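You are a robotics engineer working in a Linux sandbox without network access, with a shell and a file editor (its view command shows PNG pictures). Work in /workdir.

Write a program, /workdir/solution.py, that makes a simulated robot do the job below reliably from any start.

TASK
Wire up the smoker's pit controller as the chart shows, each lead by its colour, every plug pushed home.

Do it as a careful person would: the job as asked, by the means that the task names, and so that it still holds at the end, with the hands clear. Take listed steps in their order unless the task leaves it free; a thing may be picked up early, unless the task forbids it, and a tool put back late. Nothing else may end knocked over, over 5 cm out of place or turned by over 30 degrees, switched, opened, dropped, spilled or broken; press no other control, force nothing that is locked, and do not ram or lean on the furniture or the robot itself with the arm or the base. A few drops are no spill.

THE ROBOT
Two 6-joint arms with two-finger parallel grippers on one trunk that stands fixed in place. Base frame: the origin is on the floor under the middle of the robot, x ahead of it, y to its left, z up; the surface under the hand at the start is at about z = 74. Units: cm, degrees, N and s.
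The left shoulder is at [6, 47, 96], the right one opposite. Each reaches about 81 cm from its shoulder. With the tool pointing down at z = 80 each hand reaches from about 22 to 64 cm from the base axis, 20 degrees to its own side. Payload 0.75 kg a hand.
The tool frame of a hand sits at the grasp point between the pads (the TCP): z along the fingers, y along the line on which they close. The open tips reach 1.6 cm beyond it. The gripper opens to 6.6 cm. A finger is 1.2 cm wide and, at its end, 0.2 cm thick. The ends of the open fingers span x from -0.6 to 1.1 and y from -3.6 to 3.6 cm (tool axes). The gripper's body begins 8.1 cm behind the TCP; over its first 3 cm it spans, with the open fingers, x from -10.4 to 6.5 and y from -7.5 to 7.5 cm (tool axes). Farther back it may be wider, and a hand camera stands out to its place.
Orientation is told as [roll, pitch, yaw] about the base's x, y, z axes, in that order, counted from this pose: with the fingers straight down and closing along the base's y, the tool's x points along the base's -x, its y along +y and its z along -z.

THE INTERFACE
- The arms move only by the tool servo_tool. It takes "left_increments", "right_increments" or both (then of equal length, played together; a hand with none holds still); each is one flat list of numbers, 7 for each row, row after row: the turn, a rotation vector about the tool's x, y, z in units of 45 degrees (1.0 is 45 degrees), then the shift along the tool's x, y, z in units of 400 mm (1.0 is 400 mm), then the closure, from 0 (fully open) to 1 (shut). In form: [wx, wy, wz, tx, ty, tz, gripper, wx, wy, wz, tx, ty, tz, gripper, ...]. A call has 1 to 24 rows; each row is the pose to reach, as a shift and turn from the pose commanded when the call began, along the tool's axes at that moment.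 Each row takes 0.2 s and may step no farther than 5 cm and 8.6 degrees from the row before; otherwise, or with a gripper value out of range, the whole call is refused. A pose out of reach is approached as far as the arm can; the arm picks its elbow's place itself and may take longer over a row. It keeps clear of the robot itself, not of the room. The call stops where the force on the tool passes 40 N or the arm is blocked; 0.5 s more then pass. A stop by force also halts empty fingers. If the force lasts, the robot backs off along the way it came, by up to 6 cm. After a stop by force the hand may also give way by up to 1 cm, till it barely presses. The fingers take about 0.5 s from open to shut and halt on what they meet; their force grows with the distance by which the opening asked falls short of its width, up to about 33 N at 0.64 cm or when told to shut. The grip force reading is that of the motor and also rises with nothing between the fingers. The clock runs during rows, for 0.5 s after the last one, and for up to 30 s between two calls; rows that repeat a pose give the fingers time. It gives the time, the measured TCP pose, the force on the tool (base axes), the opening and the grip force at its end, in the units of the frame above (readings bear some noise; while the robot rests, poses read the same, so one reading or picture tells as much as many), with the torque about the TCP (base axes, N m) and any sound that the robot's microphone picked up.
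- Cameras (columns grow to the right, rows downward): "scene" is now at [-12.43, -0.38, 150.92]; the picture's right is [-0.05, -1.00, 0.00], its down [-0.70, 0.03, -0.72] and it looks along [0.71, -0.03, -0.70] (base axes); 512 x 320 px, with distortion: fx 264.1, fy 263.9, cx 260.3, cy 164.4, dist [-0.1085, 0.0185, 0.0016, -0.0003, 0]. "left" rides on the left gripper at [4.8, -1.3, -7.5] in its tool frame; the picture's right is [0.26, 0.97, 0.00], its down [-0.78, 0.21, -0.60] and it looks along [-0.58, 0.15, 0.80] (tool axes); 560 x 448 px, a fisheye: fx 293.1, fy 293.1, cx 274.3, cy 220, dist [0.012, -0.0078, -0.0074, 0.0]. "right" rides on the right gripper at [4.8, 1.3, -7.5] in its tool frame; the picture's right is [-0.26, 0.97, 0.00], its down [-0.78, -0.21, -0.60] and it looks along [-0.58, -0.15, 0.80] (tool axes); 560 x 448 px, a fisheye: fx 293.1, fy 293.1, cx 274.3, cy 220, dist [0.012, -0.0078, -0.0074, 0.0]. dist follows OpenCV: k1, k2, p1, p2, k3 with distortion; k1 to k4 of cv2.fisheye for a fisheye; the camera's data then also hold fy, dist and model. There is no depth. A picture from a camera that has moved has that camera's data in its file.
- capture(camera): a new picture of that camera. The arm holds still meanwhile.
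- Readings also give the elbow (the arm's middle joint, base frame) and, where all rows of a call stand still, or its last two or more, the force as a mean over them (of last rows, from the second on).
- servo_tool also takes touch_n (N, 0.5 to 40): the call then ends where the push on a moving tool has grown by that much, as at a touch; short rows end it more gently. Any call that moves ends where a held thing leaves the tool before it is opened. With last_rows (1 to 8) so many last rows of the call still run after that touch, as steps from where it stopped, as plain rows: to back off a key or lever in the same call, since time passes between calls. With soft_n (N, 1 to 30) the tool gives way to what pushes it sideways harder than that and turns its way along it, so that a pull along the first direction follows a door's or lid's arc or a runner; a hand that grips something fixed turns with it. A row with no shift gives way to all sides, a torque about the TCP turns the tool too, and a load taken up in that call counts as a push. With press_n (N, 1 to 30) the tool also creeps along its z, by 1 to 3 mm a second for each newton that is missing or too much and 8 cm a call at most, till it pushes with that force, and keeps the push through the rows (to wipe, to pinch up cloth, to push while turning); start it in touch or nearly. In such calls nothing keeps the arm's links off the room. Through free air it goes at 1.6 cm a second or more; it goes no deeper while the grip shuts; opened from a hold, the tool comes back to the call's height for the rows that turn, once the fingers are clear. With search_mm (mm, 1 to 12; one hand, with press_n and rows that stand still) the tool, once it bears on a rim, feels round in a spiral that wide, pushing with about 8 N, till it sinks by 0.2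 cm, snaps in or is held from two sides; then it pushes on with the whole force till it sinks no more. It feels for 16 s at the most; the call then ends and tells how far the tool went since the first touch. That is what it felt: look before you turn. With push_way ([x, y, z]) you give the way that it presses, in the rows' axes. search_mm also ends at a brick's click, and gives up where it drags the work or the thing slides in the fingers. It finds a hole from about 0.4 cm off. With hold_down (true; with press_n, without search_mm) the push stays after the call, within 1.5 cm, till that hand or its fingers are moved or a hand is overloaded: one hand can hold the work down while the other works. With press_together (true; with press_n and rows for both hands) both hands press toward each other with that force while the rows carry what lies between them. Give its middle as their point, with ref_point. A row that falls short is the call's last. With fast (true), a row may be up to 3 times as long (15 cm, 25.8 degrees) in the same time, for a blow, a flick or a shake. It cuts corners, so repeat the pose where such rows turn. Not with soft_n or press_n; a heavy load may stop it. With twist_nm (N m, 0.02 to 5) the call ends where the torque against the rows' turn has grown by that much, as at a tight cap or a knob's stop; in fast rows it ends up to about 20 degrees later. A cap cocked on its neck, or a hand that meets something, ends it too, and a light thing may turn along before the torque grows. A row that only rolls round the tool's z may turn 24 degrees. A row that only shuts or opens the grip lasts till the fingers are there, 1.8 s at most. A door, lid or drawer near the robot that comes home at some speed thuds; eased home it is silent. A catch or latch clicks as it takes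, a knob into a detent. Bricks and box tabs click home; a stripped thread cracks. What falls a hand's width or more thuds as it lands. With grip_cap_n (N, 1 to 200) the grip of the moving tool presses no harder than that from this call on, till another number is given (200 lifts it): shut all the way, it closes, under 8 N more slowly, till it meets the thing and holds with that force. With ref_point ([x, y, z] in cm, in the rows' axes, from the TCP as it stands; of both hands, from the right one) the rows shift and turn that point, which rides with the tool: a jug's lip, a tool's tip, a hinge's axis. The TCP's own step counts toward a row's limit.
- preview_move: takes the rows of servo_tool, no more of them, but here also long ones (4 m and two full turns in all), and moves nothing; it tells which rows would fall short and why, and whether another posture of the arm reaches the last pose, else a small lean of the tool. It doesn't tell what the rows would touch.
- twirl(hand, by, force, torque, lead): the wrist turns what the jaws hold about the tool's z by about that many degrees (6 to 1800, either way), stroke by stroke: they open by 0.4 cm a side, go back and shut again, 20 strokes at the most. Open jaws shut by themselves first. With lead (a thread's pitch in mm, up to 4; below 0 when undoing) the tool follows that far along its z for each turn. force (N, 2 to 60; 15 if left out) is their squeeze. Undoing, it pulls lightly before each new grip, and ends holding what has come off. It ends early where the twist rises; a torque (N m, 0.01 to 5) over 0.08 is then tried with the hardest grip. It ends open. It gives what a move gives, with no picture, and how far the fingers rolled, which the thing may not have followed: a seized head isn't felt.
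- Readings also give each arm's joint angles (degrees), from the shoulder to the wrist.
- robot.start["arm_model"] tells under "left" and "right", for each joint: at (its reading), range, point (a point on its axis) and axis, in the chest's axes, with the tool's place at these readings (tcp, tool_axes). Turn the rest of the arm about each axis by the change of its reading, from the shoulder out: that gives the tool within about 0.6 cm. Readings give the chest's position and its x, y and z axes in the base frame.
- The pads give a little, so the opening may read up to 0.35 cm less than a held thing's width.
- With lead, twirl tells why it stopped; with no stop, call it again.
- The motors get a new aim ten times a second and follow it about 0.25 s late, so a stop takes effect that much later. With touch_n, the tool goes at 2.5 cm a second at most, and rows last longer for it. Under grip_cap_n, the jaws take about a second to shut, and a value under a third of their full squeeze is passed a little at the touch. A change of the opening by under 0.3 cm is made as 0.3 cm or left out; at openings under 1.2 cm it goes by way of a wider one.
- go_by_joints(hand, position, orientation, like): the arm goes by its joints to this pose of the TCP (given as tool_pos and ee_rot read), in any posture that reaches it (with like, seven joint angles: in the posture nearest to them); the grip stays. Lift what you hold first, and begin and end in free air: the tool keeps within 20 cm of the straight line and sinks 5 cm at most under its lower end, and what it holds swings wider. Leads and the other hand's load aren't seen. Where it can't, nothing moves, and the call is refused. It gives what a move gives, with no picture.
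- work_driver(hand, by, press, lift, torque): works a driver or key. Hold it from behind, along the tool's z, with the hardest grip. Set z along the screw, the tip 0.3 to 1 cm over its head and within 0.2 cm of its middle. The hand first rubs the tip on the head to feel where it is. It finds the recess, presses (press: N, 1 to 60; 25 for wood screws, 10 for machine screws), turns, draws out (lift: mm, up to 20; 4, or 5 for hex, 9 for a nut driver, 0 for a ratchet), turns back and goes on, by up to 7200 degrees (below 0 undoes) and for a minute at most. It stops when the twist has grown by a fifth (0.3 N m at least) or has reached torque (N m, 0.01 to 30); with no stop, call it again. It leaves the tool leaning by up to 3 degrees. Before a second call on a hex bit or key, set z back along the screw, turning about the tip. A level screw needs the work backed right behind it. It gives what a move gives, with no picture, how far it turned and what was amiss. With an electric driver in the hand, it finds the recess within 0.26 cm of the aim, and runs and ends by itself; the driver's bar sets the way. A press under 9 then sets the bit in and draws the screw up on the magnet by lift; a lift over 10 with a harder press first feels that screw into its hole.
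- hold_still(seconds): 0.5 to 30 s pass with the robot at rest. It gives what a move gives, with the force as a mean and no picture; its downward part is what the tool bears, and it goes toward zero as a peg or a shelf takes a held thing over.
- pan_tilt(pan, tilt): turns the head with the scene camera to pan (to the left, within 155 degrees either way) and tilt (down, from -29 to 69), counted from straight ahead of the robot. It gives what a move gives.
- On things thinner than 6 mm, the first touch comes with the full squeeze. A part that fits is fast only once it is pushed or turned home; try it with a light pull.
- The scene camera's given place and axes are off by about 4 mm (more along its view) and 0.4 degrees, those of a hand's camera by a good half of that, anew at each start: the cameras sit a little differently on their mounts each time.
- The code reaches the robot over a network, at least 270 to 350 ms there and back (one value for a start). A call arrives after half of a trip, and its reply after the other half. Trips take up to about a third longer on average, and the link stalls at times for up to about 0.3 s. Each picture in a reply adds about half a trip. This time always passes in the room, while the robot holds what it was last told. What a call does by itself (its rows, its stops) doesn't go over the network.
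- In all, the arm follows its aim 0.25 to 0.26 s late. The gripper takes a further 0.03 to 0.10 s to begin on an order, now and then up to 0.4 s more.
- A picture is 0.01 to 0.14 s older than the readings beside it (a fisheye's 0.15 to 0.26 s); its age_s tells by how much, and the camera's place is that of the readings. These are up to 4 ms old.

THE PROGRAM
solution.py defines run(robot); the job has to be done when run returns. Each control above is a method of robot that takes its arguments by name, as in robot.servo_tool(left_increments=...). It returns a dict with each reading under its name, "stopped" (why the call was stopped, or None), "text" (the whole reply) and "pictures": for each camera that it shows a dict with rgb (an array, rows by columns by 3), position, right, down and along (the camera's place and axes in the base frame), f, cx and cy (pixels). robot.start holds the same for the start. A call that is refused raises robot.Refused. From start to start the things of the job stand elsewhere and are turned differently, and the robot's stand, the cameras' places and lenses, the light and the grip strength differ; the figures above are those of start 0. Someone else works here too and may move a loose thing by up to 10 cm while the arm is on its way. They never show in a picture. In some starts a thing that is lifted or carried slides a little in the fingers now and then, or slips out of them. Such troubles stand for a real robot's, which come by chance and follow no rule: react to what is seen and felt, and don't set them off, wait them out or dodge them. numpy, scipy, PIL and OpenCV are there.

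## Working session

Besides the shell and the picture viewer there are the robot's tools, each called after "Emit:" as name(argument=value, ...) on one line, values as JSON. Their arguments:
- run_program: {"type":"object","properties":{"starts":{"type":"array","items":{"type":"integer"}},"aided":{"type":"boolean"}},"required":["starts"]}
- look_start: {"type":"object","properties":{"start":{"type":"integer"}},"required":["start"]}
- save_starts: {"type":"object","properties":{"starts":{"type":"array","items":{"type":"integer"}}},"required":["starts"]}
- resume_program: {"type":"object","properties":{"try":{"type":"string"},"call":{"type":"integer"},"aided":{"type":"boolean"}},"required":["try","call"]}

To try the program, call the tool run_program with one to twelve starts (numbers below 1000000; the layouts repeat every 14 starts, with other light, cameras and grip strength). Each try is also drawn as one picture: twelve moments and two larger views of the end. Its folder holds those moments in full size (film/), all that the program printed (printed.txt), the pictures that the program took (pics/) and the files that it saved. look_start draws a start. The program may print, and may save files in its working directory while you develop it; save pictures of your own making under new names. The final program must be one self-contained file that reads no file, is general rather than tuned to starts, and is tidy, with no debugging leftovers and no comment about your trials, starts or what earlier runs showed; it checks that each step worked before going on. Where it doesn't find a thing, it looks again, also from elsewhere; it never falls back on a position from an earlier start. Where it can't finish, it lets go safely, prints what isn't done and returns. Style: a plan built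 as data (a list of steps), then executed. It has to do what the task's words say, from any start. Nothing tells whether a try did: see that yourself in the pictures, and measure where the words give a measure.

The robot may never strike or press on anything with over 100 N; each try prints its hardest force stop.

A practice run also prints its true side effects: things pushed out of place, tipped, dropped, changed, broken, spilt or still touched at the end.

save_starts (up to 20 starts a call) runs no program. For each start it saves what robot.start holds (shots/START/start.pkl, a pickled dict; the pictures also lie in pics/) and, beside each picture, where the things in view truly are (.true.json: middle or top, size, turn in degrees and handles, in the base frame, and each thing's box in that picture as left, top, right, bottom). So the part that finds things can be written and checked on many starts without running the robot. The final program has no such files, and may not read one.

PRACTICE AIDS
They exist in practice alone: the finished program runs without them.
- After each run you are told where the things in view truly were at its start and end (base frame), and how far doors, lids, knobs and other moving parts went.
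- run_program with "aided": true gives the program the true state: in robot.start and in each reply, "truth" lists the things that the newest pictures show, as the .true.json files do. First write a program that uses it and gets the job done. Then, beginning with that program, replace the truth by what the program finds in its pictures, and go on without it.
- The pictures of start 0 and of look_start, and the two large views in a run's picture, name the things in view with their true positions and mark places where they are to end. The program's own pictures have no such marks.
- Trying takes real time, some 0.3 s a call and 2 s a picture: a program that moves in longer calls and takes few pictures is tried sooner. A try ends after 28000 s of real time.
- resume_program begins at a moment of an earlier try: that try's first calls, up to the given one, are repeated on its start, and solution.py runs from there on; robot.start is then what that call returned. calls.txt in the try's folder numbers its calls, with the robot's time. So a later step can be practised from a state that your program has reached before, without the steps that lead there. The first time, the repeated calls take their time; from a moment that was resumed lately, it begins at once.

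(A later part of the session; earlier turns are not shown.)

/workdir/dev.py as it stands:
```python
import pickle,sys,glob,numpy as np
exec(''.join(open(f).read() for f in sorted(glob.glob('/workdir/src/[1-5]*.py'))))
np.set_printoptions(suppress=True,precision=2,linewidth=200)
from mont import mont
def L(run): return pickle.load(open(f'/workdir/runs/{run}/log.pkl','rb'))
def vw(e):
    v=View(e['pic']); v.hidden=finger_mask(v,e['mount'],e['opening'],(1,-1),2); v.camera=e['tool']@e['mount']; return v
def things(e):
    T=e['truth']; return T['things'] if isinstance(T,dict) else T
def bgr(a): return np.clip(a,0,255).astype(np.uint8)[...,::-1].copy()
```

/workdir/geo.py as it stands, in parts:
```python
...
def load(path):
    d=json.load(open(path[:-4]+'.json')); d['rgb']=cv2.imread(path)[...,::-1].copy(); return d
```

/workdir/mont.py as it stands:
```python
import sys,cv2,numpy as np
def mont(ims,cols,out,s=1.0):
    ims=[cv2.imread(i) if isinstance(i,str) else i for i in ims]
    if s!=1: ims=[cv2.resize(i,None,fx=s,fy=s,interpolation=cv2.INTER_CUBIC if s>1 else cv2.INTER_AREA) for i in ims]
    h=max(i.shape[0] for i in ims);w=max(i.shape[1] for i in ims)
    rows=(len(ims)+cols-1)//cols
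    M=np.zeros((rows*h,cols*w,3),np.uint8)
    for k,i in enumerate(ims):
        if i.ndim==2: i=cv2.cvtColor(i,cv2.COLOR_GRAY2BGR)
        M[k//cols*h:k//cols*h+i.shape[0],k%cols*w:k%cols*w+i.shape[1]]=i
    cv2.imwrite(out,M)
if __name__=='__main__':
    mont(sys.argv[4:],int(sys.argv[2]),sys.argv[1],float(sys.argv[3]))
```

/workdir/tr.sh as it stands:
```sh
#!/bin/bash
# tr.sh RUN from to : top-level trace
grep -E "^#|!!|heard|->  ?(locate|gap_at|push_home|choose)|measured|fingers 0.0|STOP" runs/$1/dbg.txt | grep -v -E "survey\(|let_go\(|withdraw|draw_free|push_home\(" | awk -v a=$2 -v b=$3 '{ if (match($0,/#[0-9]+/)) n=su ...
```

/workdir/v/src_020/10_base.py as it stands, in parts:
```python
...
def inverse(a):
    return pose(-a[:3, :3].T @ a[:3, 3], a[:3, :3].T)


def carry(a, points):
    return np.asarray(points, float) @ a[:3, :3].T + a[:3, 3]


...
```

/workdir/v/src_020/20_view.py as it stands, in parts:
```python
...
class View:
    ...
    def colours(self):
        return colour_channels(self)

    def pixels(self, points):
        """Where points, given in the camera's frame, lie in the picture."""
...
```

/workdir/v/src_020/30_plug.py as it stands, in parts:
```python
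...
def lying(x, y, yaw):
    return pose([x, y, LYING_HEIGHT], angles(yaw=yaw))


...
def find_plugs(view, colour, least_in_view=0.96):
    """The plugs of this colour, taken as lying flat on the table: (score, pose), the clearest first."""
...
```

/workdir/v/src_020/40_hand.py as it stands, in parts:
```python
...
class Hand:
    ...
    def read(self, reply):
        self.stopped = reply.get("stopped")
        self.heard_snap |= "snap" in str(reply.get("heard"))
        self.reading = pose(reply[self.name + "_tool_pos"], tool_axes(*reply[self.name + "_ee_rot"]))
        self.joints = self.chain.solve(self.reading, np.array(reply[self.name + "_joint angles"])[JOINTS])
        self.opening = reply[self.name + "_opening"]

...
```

```bash
cd /workdir && ./tr.sh 020_start129 220 300; echo; ./tr.sh 020_start129 513 560; echo; ./tr.sh 020_start136 267 295; ./tr.sh 020_start136 370 412; cat mv.py zoom.py
```

```text
#220 t=459 plug_in(green, hub MEAT)
#220 t=459 gap_at(green, hub MEAT)
#220 t=459 locate(green, hub MEAT, [])
 -> locate [-10.05 -10.31] [-96.]
 -> choose [right [-10.05 -10.33 -2.32] [180. 14. 84.] hold0.0 [-16. 2.] [40.]]
#231 t=481 examine(right, green, [-10.05 -10.31] [-96.], [-10.05 -10.33 -2.32] [180. 14. 84.])
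 measured green 112/149 [-10.2 -10.05 -3.54] [14.2 9.2 76.8] None
 -> choose [right [-10.28 -10.4 -1.97] [ 180. 26. -103.2] hold0.0 [-16. 2.] [40.]]
#237 t=496 pick(right, green, [-10.2 -10.05 -3.54] [14.2 9.2 76.8], [-10.28 -10.4 -1.97] [ 180. 26. -103.2], hold0.0)
 #250 fingers 0.0 -> 1.19 q [ 38. 40. 94. 34. 30. -68.]
#250 t=526 lift(right:green:hub MEAT, [-10.2 -10.05 -3.54] [14.2 9.2 76.8])
 #253 ['stopped in row 4 (right hand): the force on the tool passed its limit at 40 N (the readings are from after the stop); the 
 !! lift: the right arm was stopped: stopped in row 4 (right hand): the force on the tool passed its limit at 40 N (the readings a
 #254 ['heard: thud']
 #255 ['heard: pop']
#255 t=539 locate(green, hub MEAT, [])
 -> locate [-8.25 -9.46] [84.]
 -> choose [right [-8.25 -9.42 -1.93] [180. 26. -96.] hold0.4 [-16. 2.] [40.]]
#260 t=551 examine(right, green, [-8.25 -9.46] [84.], [-8.25 -9.42 -1.93] [180. 26. -96.])
 measured green 121/123 [-8.57 -9.43 -3.52] [ 4.6 10.7 75.1] None
 -> choose [right [-8.56 -9.4 -1.68] [-180. 26. -104.9] hold0.4 [-16. 2.] [40.]]
#264 t=561 pick(right, green, [-8.57 -9.43 -3.52] [ 4.6 10.7 75.1], [-8.56 -9.4 -1.68] [-180. 26. -104.9], hold0.4)
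 #273 fingers 0.0 -> 1.19 q [ 38. 43. 87. 27. 34. -59.]
#273 t=579 lift(right:green:hub MEAT, [-8.57 -9.43 -3.52] [ 4.6 10.7 75.1])
 #275 ['stopped in row 10 (right hand): the force on the tool passed its limit at 40 N (the readings are from after the stop); the
 !! lift: the right arm was stopped: stopped in row 10 (right hand): the force on the tool passed its limit at 40 N (the readings 
 #276 ['heard: thud']
#277 t=588 locate(green, hub MEAT, [])
 -> locate [-9.45 -9.92] [84.]
 -> choose [right [ -9.56 -10.97 -2.13] [180. 26. -96.] hold-0.7 [-16. 2.] [40.]]
#281 t=598 examine(right, green, [-9.45 -9.92] [84.], [ -9.56 -10.97 -2.13] [180. 26. -96.])
 measured green 113/118 [-9.68 -9.99 -3.58] [90.4 11.9 80.3] None
 -> choose [right [ -9.86 -11.02 -1.72] [-180. 26. -99.7] hold-0.7 [-16. 2.] [40.]]
#285 t=607 pick(right, green, [-9.68 -9.99 -3.58] [ 0.4 11.9 80.3], [ -9.86 -11.02 -1.72] [-180. 26. -99.7], hold-0.7)
 #294 fingers 0.0 -> 1.19 q [ 36. 41. 92. 34. 34. -71.]
#294 t=624 lift(right:green:hub MEAT, [-9.68 -9.99 -3.58] [ 0.4 11.9 80.3])
#297 t=634 lay_down(right:green:hub MEAT, [-16. 2.] [40.], [-1.04 0. 2.13] [-180. 26. -180.])
 -> choose [left [-16.17 1.85 -2.29] [ 180. 22. -140.] hold0.0 None]

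#513 t=1105 plug_in(black, blower FAN)
#513 t=1105 gap_at(black, blower FAN)
#513 t=1105 locate(black, blower FAN, [])
 -> locate [ -8.25 -31.75] [-48.]
 -> choose [right [ -8.58 -31.39 -2.29] [180. 30. 132.] hold0.0 None]
#517 t=1114 examine(right, black, [ -8.25 -31.75] [-48.], [ -8.58 -31.39 -2.29] [180. 30. 132.])
 measured black 87/126 [ -8.05 -31.92] [-47.7] None
 -> choose [right [ -8.38 -31.56 -2.29] [-180. 30. 132.3] hold0.0 None]
#521 t=1122 pick(right, black, [ -8.05 -31.92] [-47.7], [ -8.38 -31.56 -2.29] [-180. 30. 132.3], hold0.0)
 #529 fingers 0.0 -> 0.70 q [ 34. 34. 107. -45. 44. 117.]
#531 t=1142 locate(black, blower FAN, [])
 -> locate [ -8.7 -31.3] [-60.]
 -> choose [right [ -8.68 -31.34 -1.93] [180. 26. 120.] hold0.4 [-11.5 -22.] [-40.]]
#533 t=1146 examine(right, black, [ -8.7 -31.3] [-60.], [ -8.68 -31.34 -1.93] [180. 26. 120.])
 measured black 84/127 [ -8.65 -31.44] [-57.2] None
 -> choose [right [ -8.62 -31.47 -1.93] [180. 26. 122.8] hold0.4 [-11.5 -22.] [-40.]]
#537 t=1155 pick(right, black, [ -8.65 -31.44] [-57.2], [ -8.62 -31.47 -1.93] [180. 26. 122.8], hold0.4)
 #545 fingers 0.0 -> 0.24 q [ 33. 34. 104. -36. 48. 115.]
#545 t=1170 lift(right:black:blower FAN, [ -8.65 -31.44] [-57.2])
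#546 t=1173 lay_down(right:black:blower FAN, [-11.5 -22.] [-40.], [0.04 0. 1.92] [180. 26. 180.])
 #547 ['heard: pop', 'stopped in row 6 (right hand): the force on the tool passed its limit at 40 N (the readings are from after t
 !! lay_down: the right arm was stopped: stopped in row 6 (right hand): the force on the tool passed its limit at 40 N (the readin
#549 t=1179 locate(black, blower FAN, [])
 -> locate [ -7.65 -29.99] [-48.]
 -> choose [right [ -8.36 -29.2 -2.13] [-180. 26. 132.] hold-0.7 [-11.5 -22.] [-40.]]
#551 t=1183 examine(right, black, [ -7.65 -29.99] [-48.], [ -8.36 -29.2 -2.13] [-180. 26. 132.])
 measured black 109/124 [ -7.78 -29.98] [-50.4] None
 -> choose [right [ -8.45 -29.17 -2.13] [-180. 26. 129.6] hold-0.7 [-14.5 -28.] [-40.]]
#555 t=1191 pick(right, black, [ -7.78 -29.98] [-50.4], [ -8.45 -29.17 -2.13] [-180. 26. 129.6], hold-0.7)

#267 t=560 plug_in(green, MEAT)
#267 t=560 gap_at(green, MEAT)
#267 t=560 locate(green, MEAT, [])
 -> locate [-17.4 15.83] [-60.]
 -> choose [left [-17.51 16.03 -2.29] [180. 22. 120.] hold0.0 [-16. 2.] [-40.]]
#270 t=568 examine(left, green, [-17.4 15.83] [-60.], [-17.51 16.03 -2.29] [180. 22. 120.])
 measured green 101/130 [-17.52 15.84 -3.39] [ 9.4 7.7 -55.2] None
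 -> choose [left [-17.65 16.02 -1.83] [180. 22. 124.8] hold0.0 [-16. 2.] [-40.]]
#275 t=581 pick(left, green, [-17.52 15.84 -3.39] [ 9.4 7.7 -55.2], [-17.65 16.02 -1.83] [180. 22. 124.8], hold0.0)
 #285 fingers 0.0 -> 1.18 q [ 50. 32. 109. 7. 18. -15.]
#285 t=599 lift(left:green:MEAT, [-17.52 15.84 -3.39] [ 9.4 7.7 -55.2])
#289 t=612 lay_down(left:green:MEAT, [-16. 2.] [-40.], [-0.23 0. 2.02] [180. 22. 180.])
 #290 ['stopped in row 3 (left hand): the force on the tool passed its limit at 40 N (the readings are from after the stop); the c
 !! lay_down: the left arm was stopped: stopped in row 3 (left hand): the force on the tool passed its limit at 40 N (the readings
 #291 ['heard: thud']
#292 t=617 locate(green, MEAT, [])
 -> locate [-8.55 13.35] [-36.]
 -> choose [left [-8.52 13.32 -1.93] [180. 26. 144.] hold0.4 [-16. 2.] [-40.]]
#370 t=792 plug_in(yellow, PIT)
#370 t=792 gap_at(yellow, PIT)
#370 t=792 locate(yellow, PIT, [])
 -> locate [-16.2 19.29] [12.]
 -> choose [left [-17.05 19.11 -2.36] [ 180. 42. -168.] hold0.0 None]
#372 t=795 examine(left, yellow, [-16.2 19.29] [12.], [-17.05 19.11 -2.36] [ 180. 42. -168.])
 measured yellow 63/110 [-16.43 19.63 -3.8 ] [-11.4 3.8 21.7] None
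 -> choose [left [-17.25 19.62 -2.29] [-165.7 37.2 -148.7] hold0.0 None]
#376 t=803 pick(left, yellow, [-16.43 19.63 -3.8 ] [-11.4 3.8 21.7], [-17.25 19.62 -2.29] [-165.7 37.2 -148.7], hold0.0)
 #386 fingers 0.0 -> 0.00 q [ 63. 36. 110. -72. 41. 146.]
 !! pick: the fingers missed the yellow plug
#388 t=826 locate(yellow, PIT, [])
 -> locate [-15.6 20.84] [24.]
 -> choose [left [-15.56 20.86 -1.93] [-180. 26. -156.] hold0.4 [-16. 0.5] [-40.]]
#390 t=830 examine(left, yellow, [-15.6 20.84] [24.], [-15.56 20.86 -1.93] [-180. 26. -156.])
 measured yellow 72/120 [-15.89 20.8] [26.5] None
 -> choose [left [-15.86 20.82 -1.93] [-180. 26. -153.5] hold0.4 [-16. 0.5] [-40.]]
#394 t=838 pick(left, yellow, [-15.89 20.8] [26.5], [-15.86 20.82 -1.93] [-180. 26. -153.5], hold0.4)
 #403 fingers 0.0 -> 1.18 q [ 57. 38. 100. -40. 47. 108.]
#403 t=856 lift(left:yellow:PIT, [-15.89 20.8] [26.5])
#406 t=865 lay_down(left:yellow:PIT, [-16. 0.5] [-40.], [0.04 0. 1.92] [180. 26. 180.])
 #407 ['stopped in row 3 (left hand): the force on the tool passed its limit at 40 N (the readings are from after the stop); the c
 !! lay_down: the left arm was stopped: stopped in row 3 (left hand): the force on the tool passed its limit at 40 N (the readings
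 #408 ['heard: thud']
#409 t=870 locate(yellow, PIT, [])
 -> locate [-9.3 22.31] [60.]
 -> choose [left [-9.83 21.39 -2.13] [-180. 26. -120.] hold-0.7 [-16. 0.5] [-40.]]
"""mv.py cols scale RUNSUFFIX:n ... : looks of several runs (first look after call n), upright"""
from dev import *
import os
ims=[];cache={}
for a in sys.argv[3:]:
    r,n=a.split(':');r=os.environ.get('R','013')+'_start'+r
    l=cache.setdefault(r,None) or L(r);cache[r]=l
    e=next(e for e in l if e['n']>=int(n))
    im=bgr(e['pic']['rgb'])[::-1,::-1].copy()
    if os.environ.get('FIT'):
        v=vw(e)
        for c,P,_ in e.get('fits',[])[:1]:
            seen=inverse(v.camera)@P
            for u in v.pixels(carry(seen,plug_outline(v,c,seen)[:,:3])): cv2.circle(im,(int(round(559-u[0])),int(round(447-u[1]))),0,(255,0,255),-1)
    x0,x1,y0,y1=map(int,os.environ.get('CROP','0,560,0,448').split(','));im=im[y0:y1,x0:x1].copy()
    cv2.putText(im,a.split(':')[0]+':%d'%e['n'],(5,18),0,.6,(255,0,255),2);ims.append(im)
mont(ims,int(sys.argv[1]),'v/m.png',float(sys.argv[2]))
"""zoom.py cols RUN:n:x:y ... : enlarged top views round (x,y) from the look at/after call n"""
from dev import *
import os
ims=[];cache={};R=float(os.environ.get('RAD',13))
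for a in sys.argv[2:]:
    r,n,x,y=a.split(':');r=os.environ.get('R','014')+'_start'+r
    l=cache.get(r) or L(r);cache[r]=l
    e=next(e for e in l if e['n']>=int(n));v=vw(e);st=R/250
    im,_=top_view(v,e['pic']['rgb'],float(x)+np.arange(R,-R,-st),float(y)+np.arange(R,-R,-st),TABLE+.5)
    im=bgr(im);cv2.putText(im,a.split(':')[0]+':%d'%e['n'],(5,18),0,.6,(255,0,255),2);ims.append(im)
mont(ims,int(sys.argv[1]),'v/m.png',1)
```

```bash
cd /workdir && python3 - <<'E'
import pickle,numpy as np
exec(''.join(open(f).read() for f in sorted(glob.glob('/workdir/src/*.py')))) if 0 else None
np.set_printoptions(suppress=True,precision=1,linewidth=200)
for r,ns in (('129',list(range(250,256))+[273,274,275,276,294,295,296,297,298]+[545,546,547,548]),('136',list(range(285,292))+list(range(403,409)))):
    for n,k,kw,o in pickle.load(open('runs/020_start%s/calls.pkl'%r,'rb')):
        if n in ns:
            h=list(kw)[0].split('_')[0]
            print(r,n,len(list(kw.values())[0])//7,o['time'],o[h+'_tool_pos'],o[h+'_ee_rot'],o[h+'_joint angles'],o[h+'_force'],o[h+'_torque'],o[h+'_opening'],o.get('heard',''),(o['stopped'] or '')[:18])
E
R=020 RAD=20 python3 zoom.py 3 129:229:-13:-8 129:257:-13:-8 129:279:-13:-8 136:269:-14:15 136:293:-14:15 136:389:-14:15
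```

```text
129 250 3 526.0 [43.72, -10.57, 76.25] [-0.2, -26.0, 78.2] [37.9, 40.1, 0.0, 94.0, 34.3, 29.9, -68.0] [2.6, 2.4, 2.5] [-0.09, 0.17, 0.14] 1.19  
129 251 6 528.2 [43.56, -12.41, 79.85] [0.1, -25.5, 77.7] [36.2, 33.9, 0.0, 97.1, 31.3, 33.3, -65.6] [10.3, 8.7, -6.9] [0.09, -0.22, -0.12] 1.19  
129 252 20 533.1 [45.81, -12.19, 84.89] [-101.0, -82.8, -164.8] [19.9, 52.6, 0.0, 94.1, 103.8, 82.6, -154.8] [9.8, 4.8, -9.6] [-0.59, 0.14, -0.36] 1.19  
129 253 10 534.6 [45.54, -12.35, 84.44] [-98.6, -85.3, -167.1] [19.8, 52.6, 0.0, 94.8, 103.5, 82.3, -153.2] [-4.4, -0.6, -1.8] [0.13, 0.16, 0.14] 1.19  stopped in row 4 (
129 254 3 536.3 [45.57, -12.33, 84.43] [-99.2, -85.2, -166.5] [19.8, 52.7, 0.0, 94.7, 103.5, 82.4, -153.2] [-4.5, -0.5, -0.4] [-0.25, 0.12, -0.19] 2.43 thud 
129 255 7 538.7 [45.79, -17.13, 84.19] [-104.6, -84.9, -161.0] [13.5, 52.3, 0.0, 97.4, 98.5, 86.5, -155.0] [10.6, 4.6, -10.8] [-0.24, 0.03, -0.23] 2.4 pop 
129 273 3 578.7 [45.62, -9.54, 76.41] [0.0, -24.4, 76.3] [38.0, 43.0, 0.0, 86.9, 27.6, 33.6, -59.3] [-7.9, -7.2, 3.6] [-0.04, 0.27, 0.11] 1.19  
129 274 6 580.7 [45.71, -10.77, 80.27] [-0.6, -25.0, 76.3] [36.8, 37.1, 0.0, 89.7, 26.3, 36.0, -58.5] [9.2, 7.8, -7.1] [0.16, -0.22, -0.12] 1.19  
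129 275 23 583.9 [44.65, -10.5, 84.04] [21.1, -40.5, 81.1] [28.1, 41.9, 0.0, 80.7, 51.5, 63.4, -87.7] [-3.3, -1.4, -0.9] [0.05, -0.6, -0.95] 1.19  stopped in row 10 
129 276 3 586.0 [44.61, -10.51, 84.43] [21.8, -42.0, 81.3] [27.7, 41.9, 0.0, 80.7, 52.9, 64.5, -89.3] [0.4, 0.5, 0.5] [-0.11, -0.18, -0.11] 2.4 thud 
129 294 3 624.2 [44.12, -11.15, 76.47] [1.1, -25.5, 80.9] [36.3, 40.7, 0.0, 92.1, 34.2, 34.2, -71.3] [-3.0, -1.6, 4.0] [-0.07, 0.23, 0.13] 1.19  
129 295 6 626.3 [44.36, -12.83, 80.14] [0.9, -25.6, 80.7] [34.5, 34.9, 0.0, 94.5, 32.1, 37.4, -70.1] [10.3, 8.3, -6.4] [0.03, -0.19, -0.11] 1.19  
129 296 19 631.1 [45.7, -12.17, 85.82] [-164.9, -85.8, -99.3] [19.8, 53.0, 0.0, 93.0, 103.9, 85.6, -148.2] [3.0, 0.8, 2.0] [-0.3, -0.01, -0.09] 1.19  
129 297 10 634.0 [45.16, -12.36, 91.42] [-167.6, -85.6, -96.4] [19.8, 44.1, 0.0, 97.4, 103.4, 84.9, -143.6] [10.6, 3.5, -8.2] [0.3, 0.02, 0.12] 1.19  
129 298 24 639.8 [35.01, -5.04, 94.39] [4.9, -18.0, 48.7] [54.1, 20.3, 0.0, 86.6, 3.9, 54.8, 2.8] [9.9, 12.9, 1.1] [-0.21, 0.22, 0.05] 1.19  
129 545 3 1170.3 [45.95, -31.77, 77.24] [-0.1, -25.9, -56.7] [32.6, 34.0, 0.0, 104.0, -36.1, 47.8, 115.3] [-7.6, -4.2, 14.4] [0.28, -0.1, 0.15] 0.24  
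129 546 7 1172.6 [45.22, -30.54, 80.51] [-0.5, -25.7, -56.6] [34.5, 29.9, 0.0, 103.3, -33.0, 52.8, 112.8] [0.1, -0.7, -7.6] [0.17, -0.16, 0.13] 0.24  
129 547 24 1174.7 [45.55, -31.17, 86.49] [-3.0, -26.2, -55.3] [33.7, 23.9, 0.0, 99.7, -29.7, 62.6, 105.0] [2.8, 2.3, 4.6] [-0.15, 0.17, -0.14] 0.22 pop stopped in row 6 (
129 548 3 1176.8 [45.57, -31.17, 86.31] [-3.1, -26.2, -55.2] [33.7, 24.1, 0.0, 99.7, -29.8, 62.5, 105.1] [-3.1, -1.7, -0.4] [0.13, -0.12, 0.09] 2.43  
136 285 3 598.9 [36.2, 10.39, 76.57] [0.9, -22.0, -57.8] [49.6, 32.0, 0.0, 108.5, 7.1, 17.7, -14.5] [2.6, -1.7, 4.7] [0.22, 0.1, -0.07] 1.18  
136 286 6 601.0 [34.98, 11.98, 79.91] [1.1, -21.2, -57.9] [49.6, 24.9, 0.0, 112.7, 5.1, 21.4, -12.6] [7.9, -7.9, -6.8] [-0.23, -0.16, 0.06] 1.18  
136 287 24 606.8 [43.32, 11.93, 84.48] [-43.3, -60.5, -77.1] [22.4, 52.9, 0.0, 73.2, 66.1, 86.9, -106.5] [-13.3, 6.4, 3.7] [0.17, -0.19, 0.13] 1.18  
136 288 7 609.1 [44.81, 11.75, 85.89] [-34.0, -82.3, -91.0] [20.7, 61.1, 0.0, 63.7, 76.4, 98.1, -122.4] [-12.8, 4.0, 7.7] [0.01, 0.03, 0.0] 1.18  
136 289 9 611.8 [44.8, 11.96, 89.16] [-47.9, -80.4, -76.6] [20.5, 56.4, 0.0, 66.2, 76.7, 98.4, -117.4] [16.6, -8.6, -16.1] [0.21, -0.12, 0.22] 1.18  
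136 290 24 613.3 [44.58, 11.96, 89.11] [-59.5, -77.3, -65.0] [20.6, 56.3, 0.0, 66.7, 76.6, 98.5, -113.8] [-5.7, 0.1, -2.6] [-0.1, 0.2, -0.11] 1.18  stopped in row 3 (
136 291 3 615.0 [44.62, 11.95, 89.13] [-58.4, -77.6, -66.1] [20.6, 56.3, 0.0, 66.6, 76.5, 98.5, -114.2] [-10.3, 3.8, 0.1] [0.14, -0.02, 0.07] 2.4 thud 
136 403 3 856.0 [38.26, 15.15, 76.58] [2.8, -28.2, 22.0] [56.6, 37.6, 0.0, 99.5, -39.7, 47.5, 107.9] [-4.9, 8.0, 4.4] [-0.12, 0.05, -0.07] 1.18  
136 404 6 858.2 [36.73, 14.85, 79.95] [3.2, -28.1, 22.1] [58.5, 32.6, 0.0, 100.6, -37.0, 51.8, 106.0] [6.2, -8.0, -6.9] [-0.18, -0.07, -0.16] 1.18  
136 405 15 862.1 [43.72, 14.02, 86.8] [7.5, -82.2, 32.4] [63.7, 54.4, 0.0, 75.2, -75.2, 95.5, 130.2] [-6.2, 11.7, 4.1] [-0.2, 0.23, -0.13] 1.18  
136 406 9 864.9 [43.57, 14.24, 91.09] [20.9, -81.7, 19.3] [63.7, 48.7, 0.0, 77.0, -75.4, 96.7, 124.5] [12.6, -16.8, -18.2] [-0.14, 0.21, -0.34] 1.18  
136 407 24 866.4 [43.35, 14.24, 90.83] [42.0, -78.2, -1.9] [63.9, 48.6, 0.0, 77.1, -74.3, 96.5, 119.7] [0.6, 1.7, -2.9] [-0.11, 0.26, -0.02] 1.18  stopped in row 3 (
136 408 3 868.1 [43.41, 14.25, 90.9] [41.8, -78.7, -1.7] [63.8, 48.6, 0.0, 77.1, -74.6, 96.5, 120.0] [0.3, 1.1, -2.2] [-0.14, 0.21, -0.13] 2.4 thud 
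```

View /workdir/v/m.png

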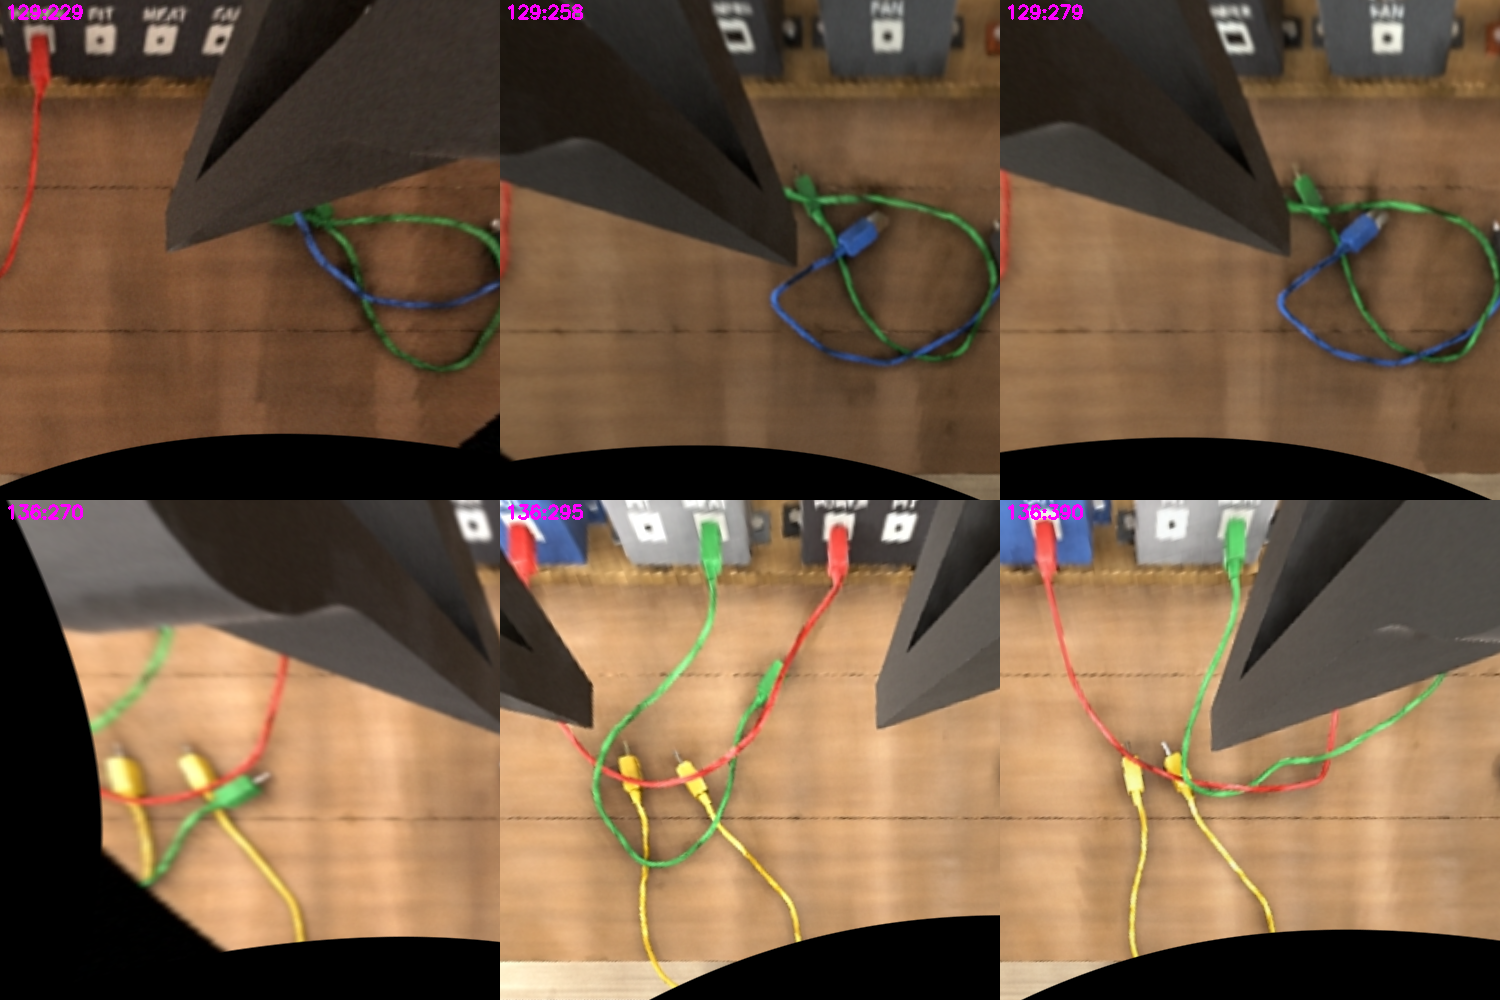

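```bash
cd /workdir && ./tr.sh 020_start128 503 530; ./tr.sh 020_start128 690 835; R=020 FIT=1 python3 mv.py 4 0.7 129:236 129:263 136:274 136:393 129:520 129:536 128:510 128:739
```

```text
#503 t=1038 plug_in(black, blower FAN)
#503 t=1038 gap_at(black, blower FAN)
#503 t=1038 locate(black, blower FAN, [])
 -> locate [ -9.15 -29.12] [120.]
 -> choose [right [ -9.23 -28.99 -2.35] [180. 10. -60.] hold0.0 [-16. -31.] [-40.]]
#509 t=1050 examine(right, black, [ -9.15 -29.12] [120.], [ -9.23 -28.99 -2.35] [180. 10. -60.])
 measured black 62/123 [ -8.67 -30.18] [-62.3] None
 -> choose [right [ -8.89 -29.75 -2.29] [180. 30. 117.7] hold0.0 None]
#514 t=1062 pick(right, black, [ -8.67 -30.18] [-62.3], [ -8.89 -29.75 -2.29] [180. 30. 117.7], hold0.0)
 #524 fingers 0.0 -> 1.23 q [ 35. 30. 117. -46. 47. 129.]
#524 t=1086 lift(right:black:blower FAN, [ -8.67 -30.18] [-62.3])
 #526 ['heard: pop']
#530 t=1105 insert(right:black:blower FAN)
#693 t=1430 gap_at(blue, DAMPER)
 -> gap_at -0.04
#695 t=1431 press_home(black, blower FAN)
#695 t=1431 gap_at(black, blower FAN)
 -> gap_at -0.13
#697 t=1435 take_hold(black, blower FAN, -0.13)
 #705 fingers 0.0 -> 1.22 q [ 37. 28. 110. -51. 26. 75.]
#711 t=1465 gap_at(black, blower FAN)
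 -> gap_at -0.00
#715 t=1469 press_home(blue, damper MOTOR)
#715 t=1469 gap_at(blue, damper MOTOR)
#721 t=1478 check_wiring()
#721 t=1478 gap_at(red, battery OUT)
 -> gap_at 0.01
#724 t=1486 gap_at(yellow, hub PIT)
 -> gap_at 0.03
#726 t=1490 gap_at(green, hub MEAT)
 -> gap_at -0.00
#728 t=1492 gap_at(red, POWER)
 -> gap_at 0.01
#730 t=1496 gap_at(yellow, PIT)
 -> gap_at 0.03
#732 t=1498 gap_at(green, MEAT)
 -> gap_at -0.02
#735 t=1509 gap_at(black, FAN)
 -> gap_at -0.10
#737 t=1511 gap_at(blue, DAMPER)
 -> gap_at -0.05
#739 t=1514 gap_at(black, blower FAN)
 -> gap_at 0.92
#743 t=1520 gap_at(blue, damper MOTOR)
#749 t=1529 plug_in(black, blower FAN)
#749 t=1529 gap_at(black, blower FAN)
 -> gap_at 0.98
#755 t=1538 take_hold(black, blower FAN, 0.98)
 #763 fingers 0.0 -> 1.26 q [ 38. 27. 112. -52. 25. 77.]
#763 t=1553 snap_in(right:black:blower FAN)
 #767 ['heard: pop']
#767 t=1564 put_away(right:black:blower FAN)
#767 t=1564 lay_down(right:black:blower FAN, [-14.5 -32.5] [-40.], [-0.49 0. 1.56] [180. 30. 180.])
#773 t=1579 gap_at(black, blower FAN)
#779 t=1588 locate(black, blower FAN, [])
 -> locate [-14.1 -32.47] [-60.]
 -> choose [right [-14.34 -32.05 -2.29] [180. 30. 120.] hold0.0 None]
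#781 t=1592 examine(right, black, [-14.1 -32.47] [-60.], [-14.34 -32.05 -2.29] [180. 30. 120.])
 measured black 95/125 [-14. -32.61] [-53.8] None
 -> choose [right [-14.29 -32.22 -2.29] [180. 30. 126.2] hold0.0 None]
#785 t=1600 pick(right, black, [-14. -32.61] [-53.8], [-14.29 -32.22 -2.29] [180. 30. 126.2], hold0.0)
 #793 fingers 0.0 -> 1.19 q [ 38. 24. 133. -56. 39. 136.]
#793 t=1614 lift(right:black:blower FAN, [-14. -32.61] [-53.8])
#797 t=1626 insert(right:black:blower FAN)
#808 t=1642 snap_in(right:black:blower FAN)
 #811 ['heard: snap']
#814 t=1658 gap_at(black, blower FAN)
 -> gap_at 0.12
#816 t=1659 press_home(black, blower FAN)
#816 t=1659 gap_at(black, blower FAN)
 -> gap_at 0.15
#818 t=1661 take_hold(black, blower FAN, 0.15)
 #826 fingers 0.0 -> 1.19 q [ 37. 28. 111. -51. 25. 75.]
#832 t=1692 gap_at(black, blower FAN)
 -> gap_at 0.06
#834 t=1693 plug_in(blue, damper MOTOR)
#834 t=1693 gap_at(blue, damper MOTOR)
```

View /workdir/v/m.png

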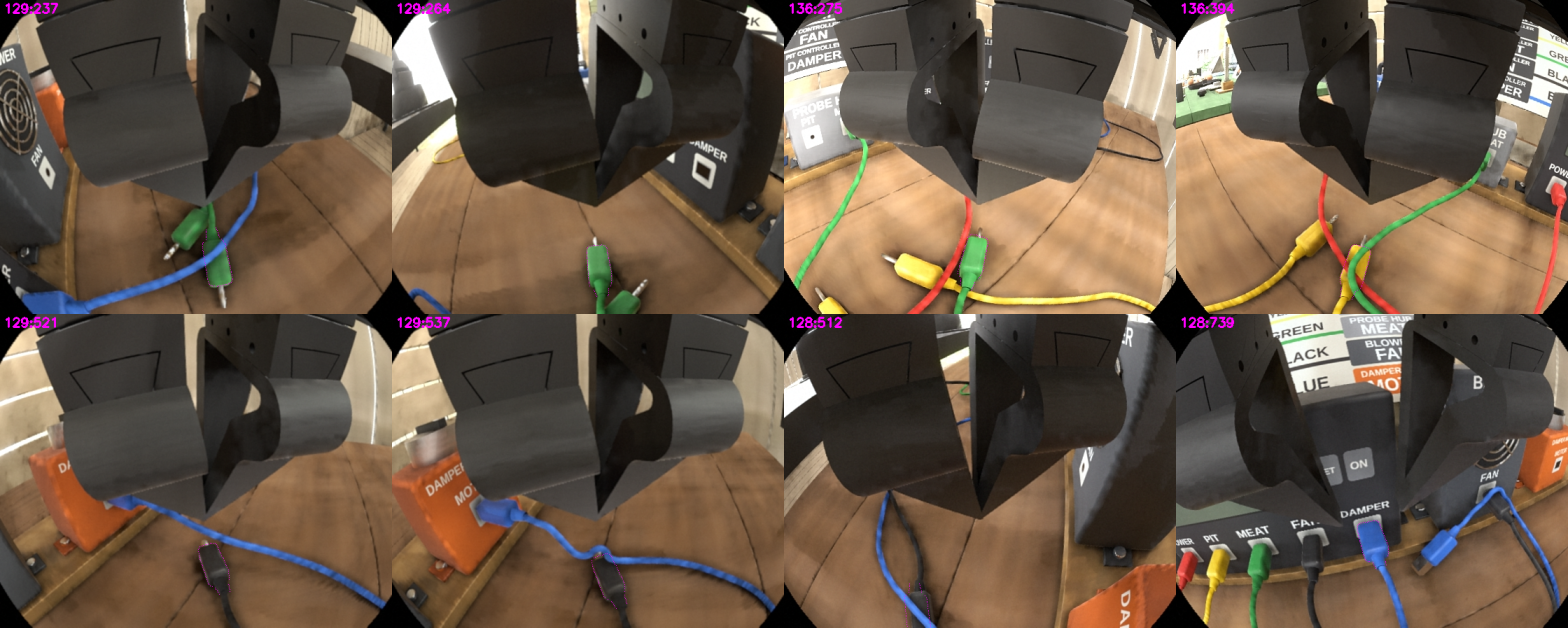

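```bash
cd /workdir && ./tr.sh 020_start132 203 283 | cut -c1-120; ./tr.sh 020_start134 392 480| cut -c1-120; python3 - <<'E'
from dev import *
ims=[]
for r,a,b in (('132',267,283),('134',464,480),('128',834,853)):
    l=[e for e in L('020_start'+r) if a<e['n']<=b and e['opening']>5]
    print(r,[(e['n'],e['hand'],e['tool'][:3,3].round()) for e in l])
    for e in l[:3]:
        im=bgr(e['pic']['rgb'])[::-1,::-1].copy();cv2.putText(im,r+':%d'%e['n'],(5,18),0,.6,(255,0,255),2);ims.append(im)
mont(ims,3,'v/m.png',0.95)
E
```

```text
#203 t=398 plug_in(green, hub MEAT)
#203 t=398 gap_at(green, hub MEAT)
#203 t=398 locate(green, hub MEAT, [])
 -> locate [-13.8 -10.61] [36.]
 -> choose [right [-13.98 -10.75 -2.29] [-180. 22. -144.] hold0.0 [-16. 6.5] [40.]]
#205 t=400 examine(right, green, [-13.8 -10.61] [36.], [-13.98 -10.75 -2.29] [-180. 22. -144.])
 measured green 82/133 [-13.9 -10.54] [41.4] None
 -> choose [right [-14.07 -10.69 -2.29] [-180. 22. -138.6] hold0.0 [-16. 6.5] [40.]]
#209 t=407 pick(right, green, [-13.9 -10.54] [41.4], [-14.07 -10.69 -2.29] [-180. 22. -138.6], hold0.0)
 #217 fingers 0.0 -> 1.18 q [ 45. 32. 110. -12. 17. 7.]
#217 t=424 lift(right:green:hub MEAT, [-13.9 -10.54] [41.4])
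#218 t=426 lay_down(right:green:hub MEAT, [-16. 6.5] [40.], [-0.23 0. 1.56] [-180. 22. -180.])
 -> choose [left [-15.98 6.52 -2.32] [-180. 14. -140.] hold0.0 None]
#224 t=441 examine(left, green, [-16. 6.5] [40.], [-15.98 6.52 -2.32] [-180. 14. -140.])
 measured green 122/122 [-15.27 7.12 -2.93] [13.8 27.2 70.6] None
 -> choose [left [-14.7 7.66 -1.63] [ 167.4 -13.6 -112.8] hold0.0 None]
#229 t=454 pick(left, green, [-15.27 7.12 -2.93] [13.8 27.2 70.6], [-14.7 7.66 -1.63] [ 167.4 -13.6 -112.8], hold0.0)
 #241 fingers 0.0 -> 1.20 q [ 46. 59. 50. 19. 76. 111.]
#241 t=477 lift(left:green:hub MEAT, [-15.27 7.12 -2.93] [13.8 27.2 70.6])
#242 t=479 tow(left:green:hub MEAT, 20)
#248 t=501 insert(left:green:hub MEAT)
#259 t=518 snap_in(left:green:hub MEAT)
 #262 ['heard: snap']
#265 t=533 gap_at(green, hub MEAT)
 -> gap_at -0.01
#267 t=535 plug_in(green, MEAT)
#267 t=535 gap_at(green, MEAT)
#267 t=535 locate(green, MEAT, [])
 !! locate: no loose green plug is to be seen
 !! plug_in: no loose green plug is to be seen
#283 t=568 plug_in(yellow, PIT)
#283 t=568 gap_at(yellow, PIT)
#283 t=568 locate(yellow, PIT, [])
 -> locate [-16.05 33.85] [-12.]
 -> choose [left [-16.02 33.84 -2.32] [-180. 14. 168.] hold0.0 [-16. 0.5] [-40.]]
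#392 t=819 plug_in(yellow, PIT)
#392 t=819 gap_at(yellow, PIT)
#392 t=819 locate(yellow, PIT, [])
 -> locate [-10.5 33.44] [-24.]
 -> choose [left [-10.59 33.48 -2.3 ] [180. 18. 156.] hold0.0 [-20.5 0.5] [-40.]]
#405 t=843 examine(left, yellow, [-10.5 33.44] [-24.], [-10.59 33.48 -2.3 ] [180. 18. 156.])
 measured yellow 121/129 [-10.44 33.43] [-28.1] None
 -> choose [left [-10.53 33.47 -2.3 ] [180. 18. 151.9] hold0.0 [-20.5 0.5] [-40.]]
#410 t=853 pick(left, yellow, [-10.44 33.43] [-28.1], [-10.53 33.47 -2.3 ] [180. 18. 151.9], hold0.0)
 #418 fingers 0.0 -> 1.18 q [ 26. 27. 119. 1. 16. -6.]
#418 t=867 lift(left:yellow:PIT, [-10.44 33.43] [-28.1])
#419 t=869 lay_down(left:yellow:PIT, [-20.5 0.5] [-40.], [-0.1 0. 1.55] [-180. 18. -180.])
 -> choose [right [-21.17 1.06 -2.36] [180. 42. 140.] hold0.0 None]
#425 t=886 examine(right, yellow, [-20.5 0.5] [-40.], [-21.17 1.06 -2.36] [180. 42. 140.])
 measured yellow 51/107 [-20.13 0.37] [-55.2] None
 -> choose [right [-20.56 0.98 -2.33] [-180. 38. 124.8] hold0.0 None]
#431 t=902 pick(right, yellow, [-20.13 0.37] [-55.2], [-20.56 0.98 -2.33] [-180. 38. 124.8], hold0.0)
 #440 fingers 0.0 -> 1.18 q [ 68. 63. 51. -29. 90. 129.]
#440 t=917 lift(right:yellow:PIT, [-20.13 0.37] [-55.2])
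#444 t=928 insert(right:yellow:PIT)
#455 t=944 snap_in(right:yellow:PIT)
 #459 ['heard: snap']
#462 t=964 gap_at(yellow, PIT)
 -> gap_at 0.08
#464 t=965 plug_in(yellow, hub PIT)
#464 t=965 gap_at(yellow, hub PIT)
#464 t=965 locate(yellow, hub PIT, [])
 !! locate: no loose yellow plug is to be seen
 !! plug_in: no loose yellow plug is to be seen
#480 t=997 plug_in(black, FAN)
#480 t=997 gap_at(black, FAN)
#480 t=997 locate(black, FAN, [])
 -> locate [-13.2 -23.63] [12.]
 -> choose [right [-13.3 -23.65 -2.3 ] [ 180. 18. -168.] hold0.0 None]
132 [(270, 'right', array([-22., -15.,  20.])), (272, 'right', array([-22.,  -2.,  19.])), (274, 'right', array([-22., -31.,  20.])), (277, 'left', array([-21.,  12.,  20.])), (279, 'left', array([-22.,  26.,  20.])), (281, 'left', array([-22.,  41.,  20.])), (283, 'left', array([-22.,  41.,  20.]))]
134 [(467, 'left', array([-22.,  41.,  20.])), (469, 'left', array([-22.,  25.,  20.])), (471, 'left', array([-22.,  12.,  19.])), (474, 'right', array([-22.,  -2.,  20.])), (476, 'right', array([-22., -15.,  20.])), (478, 'right', array([-22., -31.,  20.])), (480, 'right', array([-22., -31.,  20.]))]
128 [(842, 'right', array([-17., -16.,  20.])), (844, 'right', array([-17.,  -2.,  20.])), (846, 'right', array([-17., -31.,  20.])), (849, 'left', array([-16.,  12.,  20.])), (851, 'left', array([-16.,  25.,  20.])), (853, 'left', array([-16.,  41.,  20.]))]
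```

View /workdir/v/m.png

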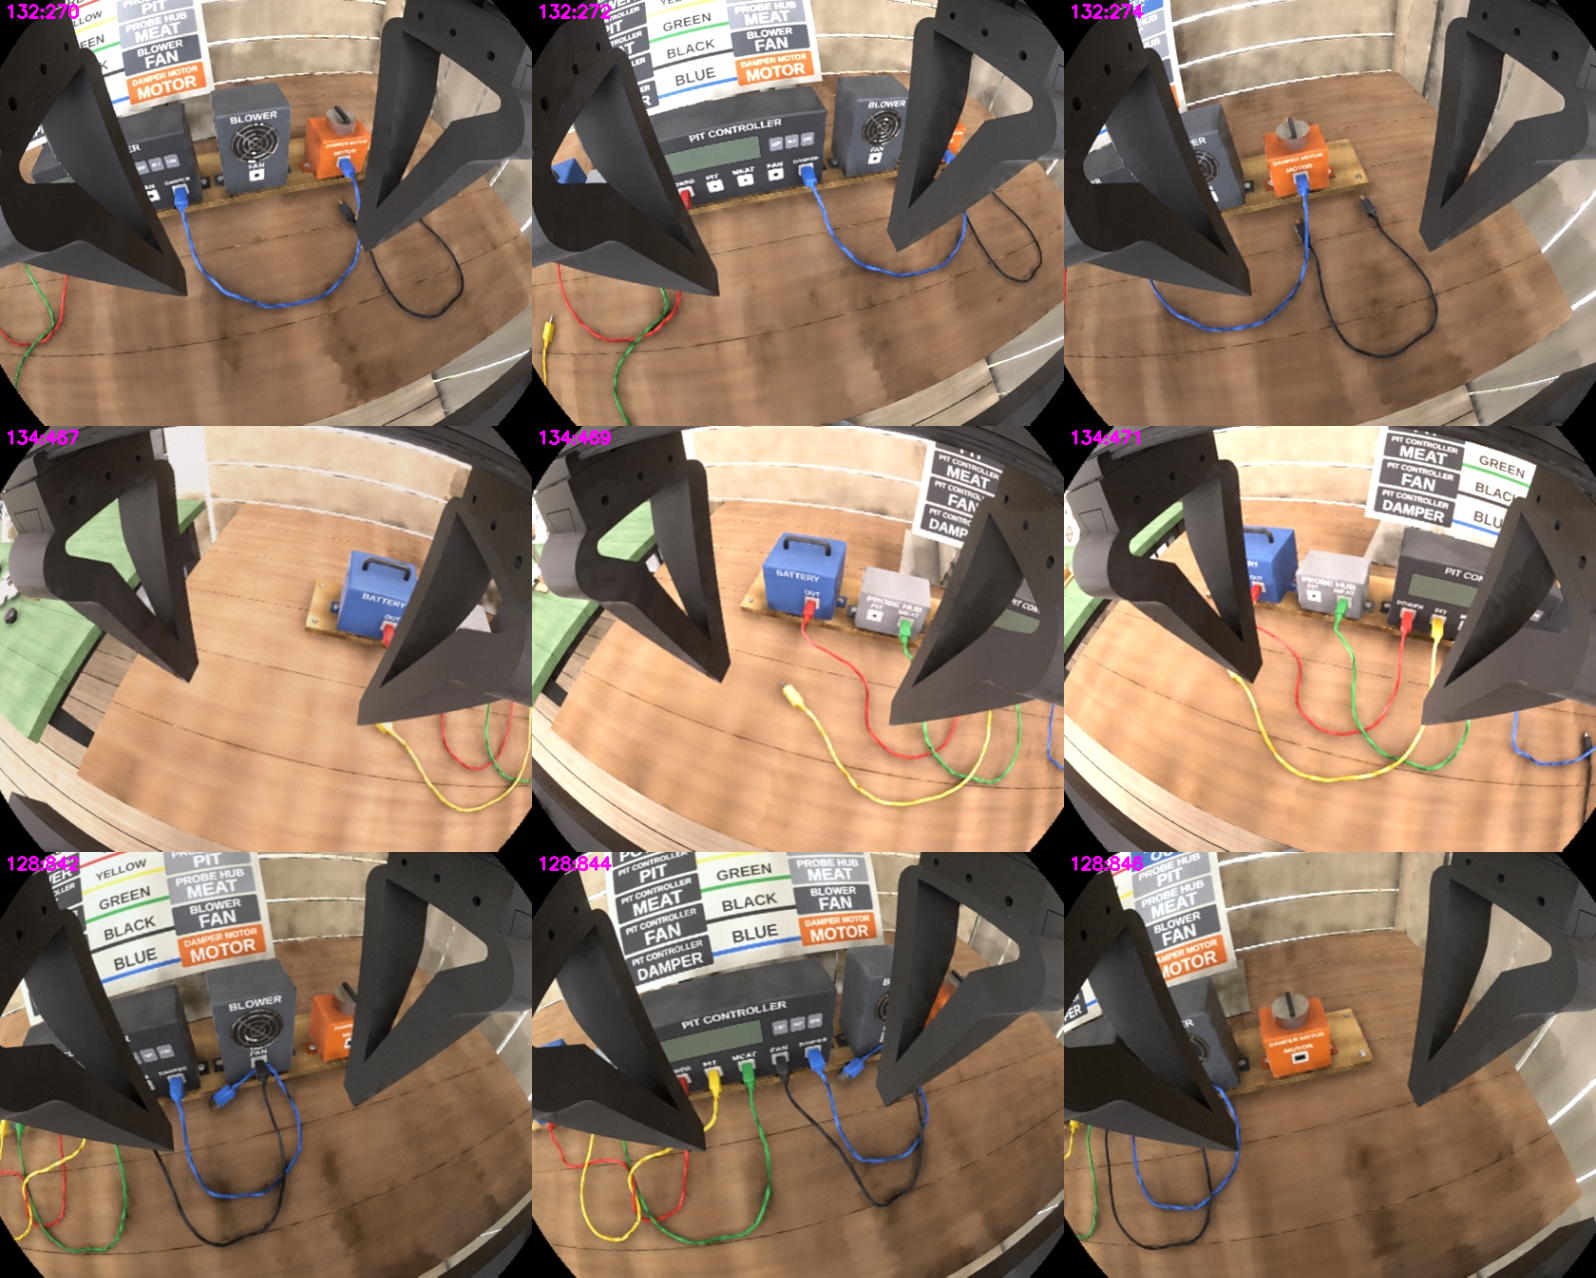

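```bash
cd /workdir && python3 - <<'E'
from dev import *
l=L('020_start134')
ims=[]
for n in (469,427,431,408):
    e=next(e for e in l if e['n']>=n);v=vw(e)
    ch=v.colours['yellow']
    print(e['n'],[(round(s,2),p[:2,3]) for s,p in find_plugs(v,'yellow',.75)])
    P=e['fits'][0][1] if 'fits' in e else lying(-13,34,45)
    if n==469: u=np.array([559-int((795-532)/.95),447-int((697-426)/.95)])
    else: u=v.pixels(carry(inverse(v.camera),P[:3,3])).round().astype(int)
    R=30 if n==469 else 45
    w=np.s_[max(0,u[1]-R):u[1]+R,u[0]-R:u[0]+R]
    ims+=[cv2.resize(bgr(e['pic']['rgb'][w]),(360,360),interpolation=cv2.INTER_NEAREST),cv2.resize(bgr(np.dstack([ch[w]*255]*3)),(360,360),interpolation=cv2.INTER_NEAREST)]
    print(v.rgb[u[1],u[0]-16:u[0]+17:2].astype(int).T)
mont(ims,4,'v/m.png',1)
E
```

```text
469 []
[[240 234 228 220 228 251 254 254 254 254 254 253 224 178 177 186 195]
 [182 176 170 165 185 236 253 254 254 254 253 242 191 132 130 137 145]
 [137 131 126 116 125 170 195 203 208 207 193 160 113  82  91 100 106]]
429 [(np.float32(0.81), array([-20.1 ,   0.11]))]
[[234 234 238 238 237 242 244 244 243 245 243 246 242 234 231 218 152]
 [193 196 202 204 203 210 216 221 226 232 231 227 211 194 186 175 113]
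 [ 68  72  78  81  83  91 100 111 121 129 121 105  83  70  73  80  60]]
431 [(np.float32(0.76), array([-20.1 ,   0.17]))]
[[155 214 239 249 250 250 249 251 248 247 247 248 248 250 249 247 248]
 [114 166 195 218 230 233 231 230 228 226 225 225 226 230 230 227 226]
 [ 68  77  72  87 107 120 120 117 112 110 108 108 108 114 112 103 115]]
408 [(np.float32(0.73), array([-5.85, 42.39]))]
[[221 254 253 254 254 254 254 254 254 254 254 254 254 254 253 246 154]
 [194 253 254 254 254 254 254 254 254 254 254 254 254 252 246 228 119]
 [143 189 197 213 221 227 230 231 232 235 227 200 170 138 119 120  59]]
```

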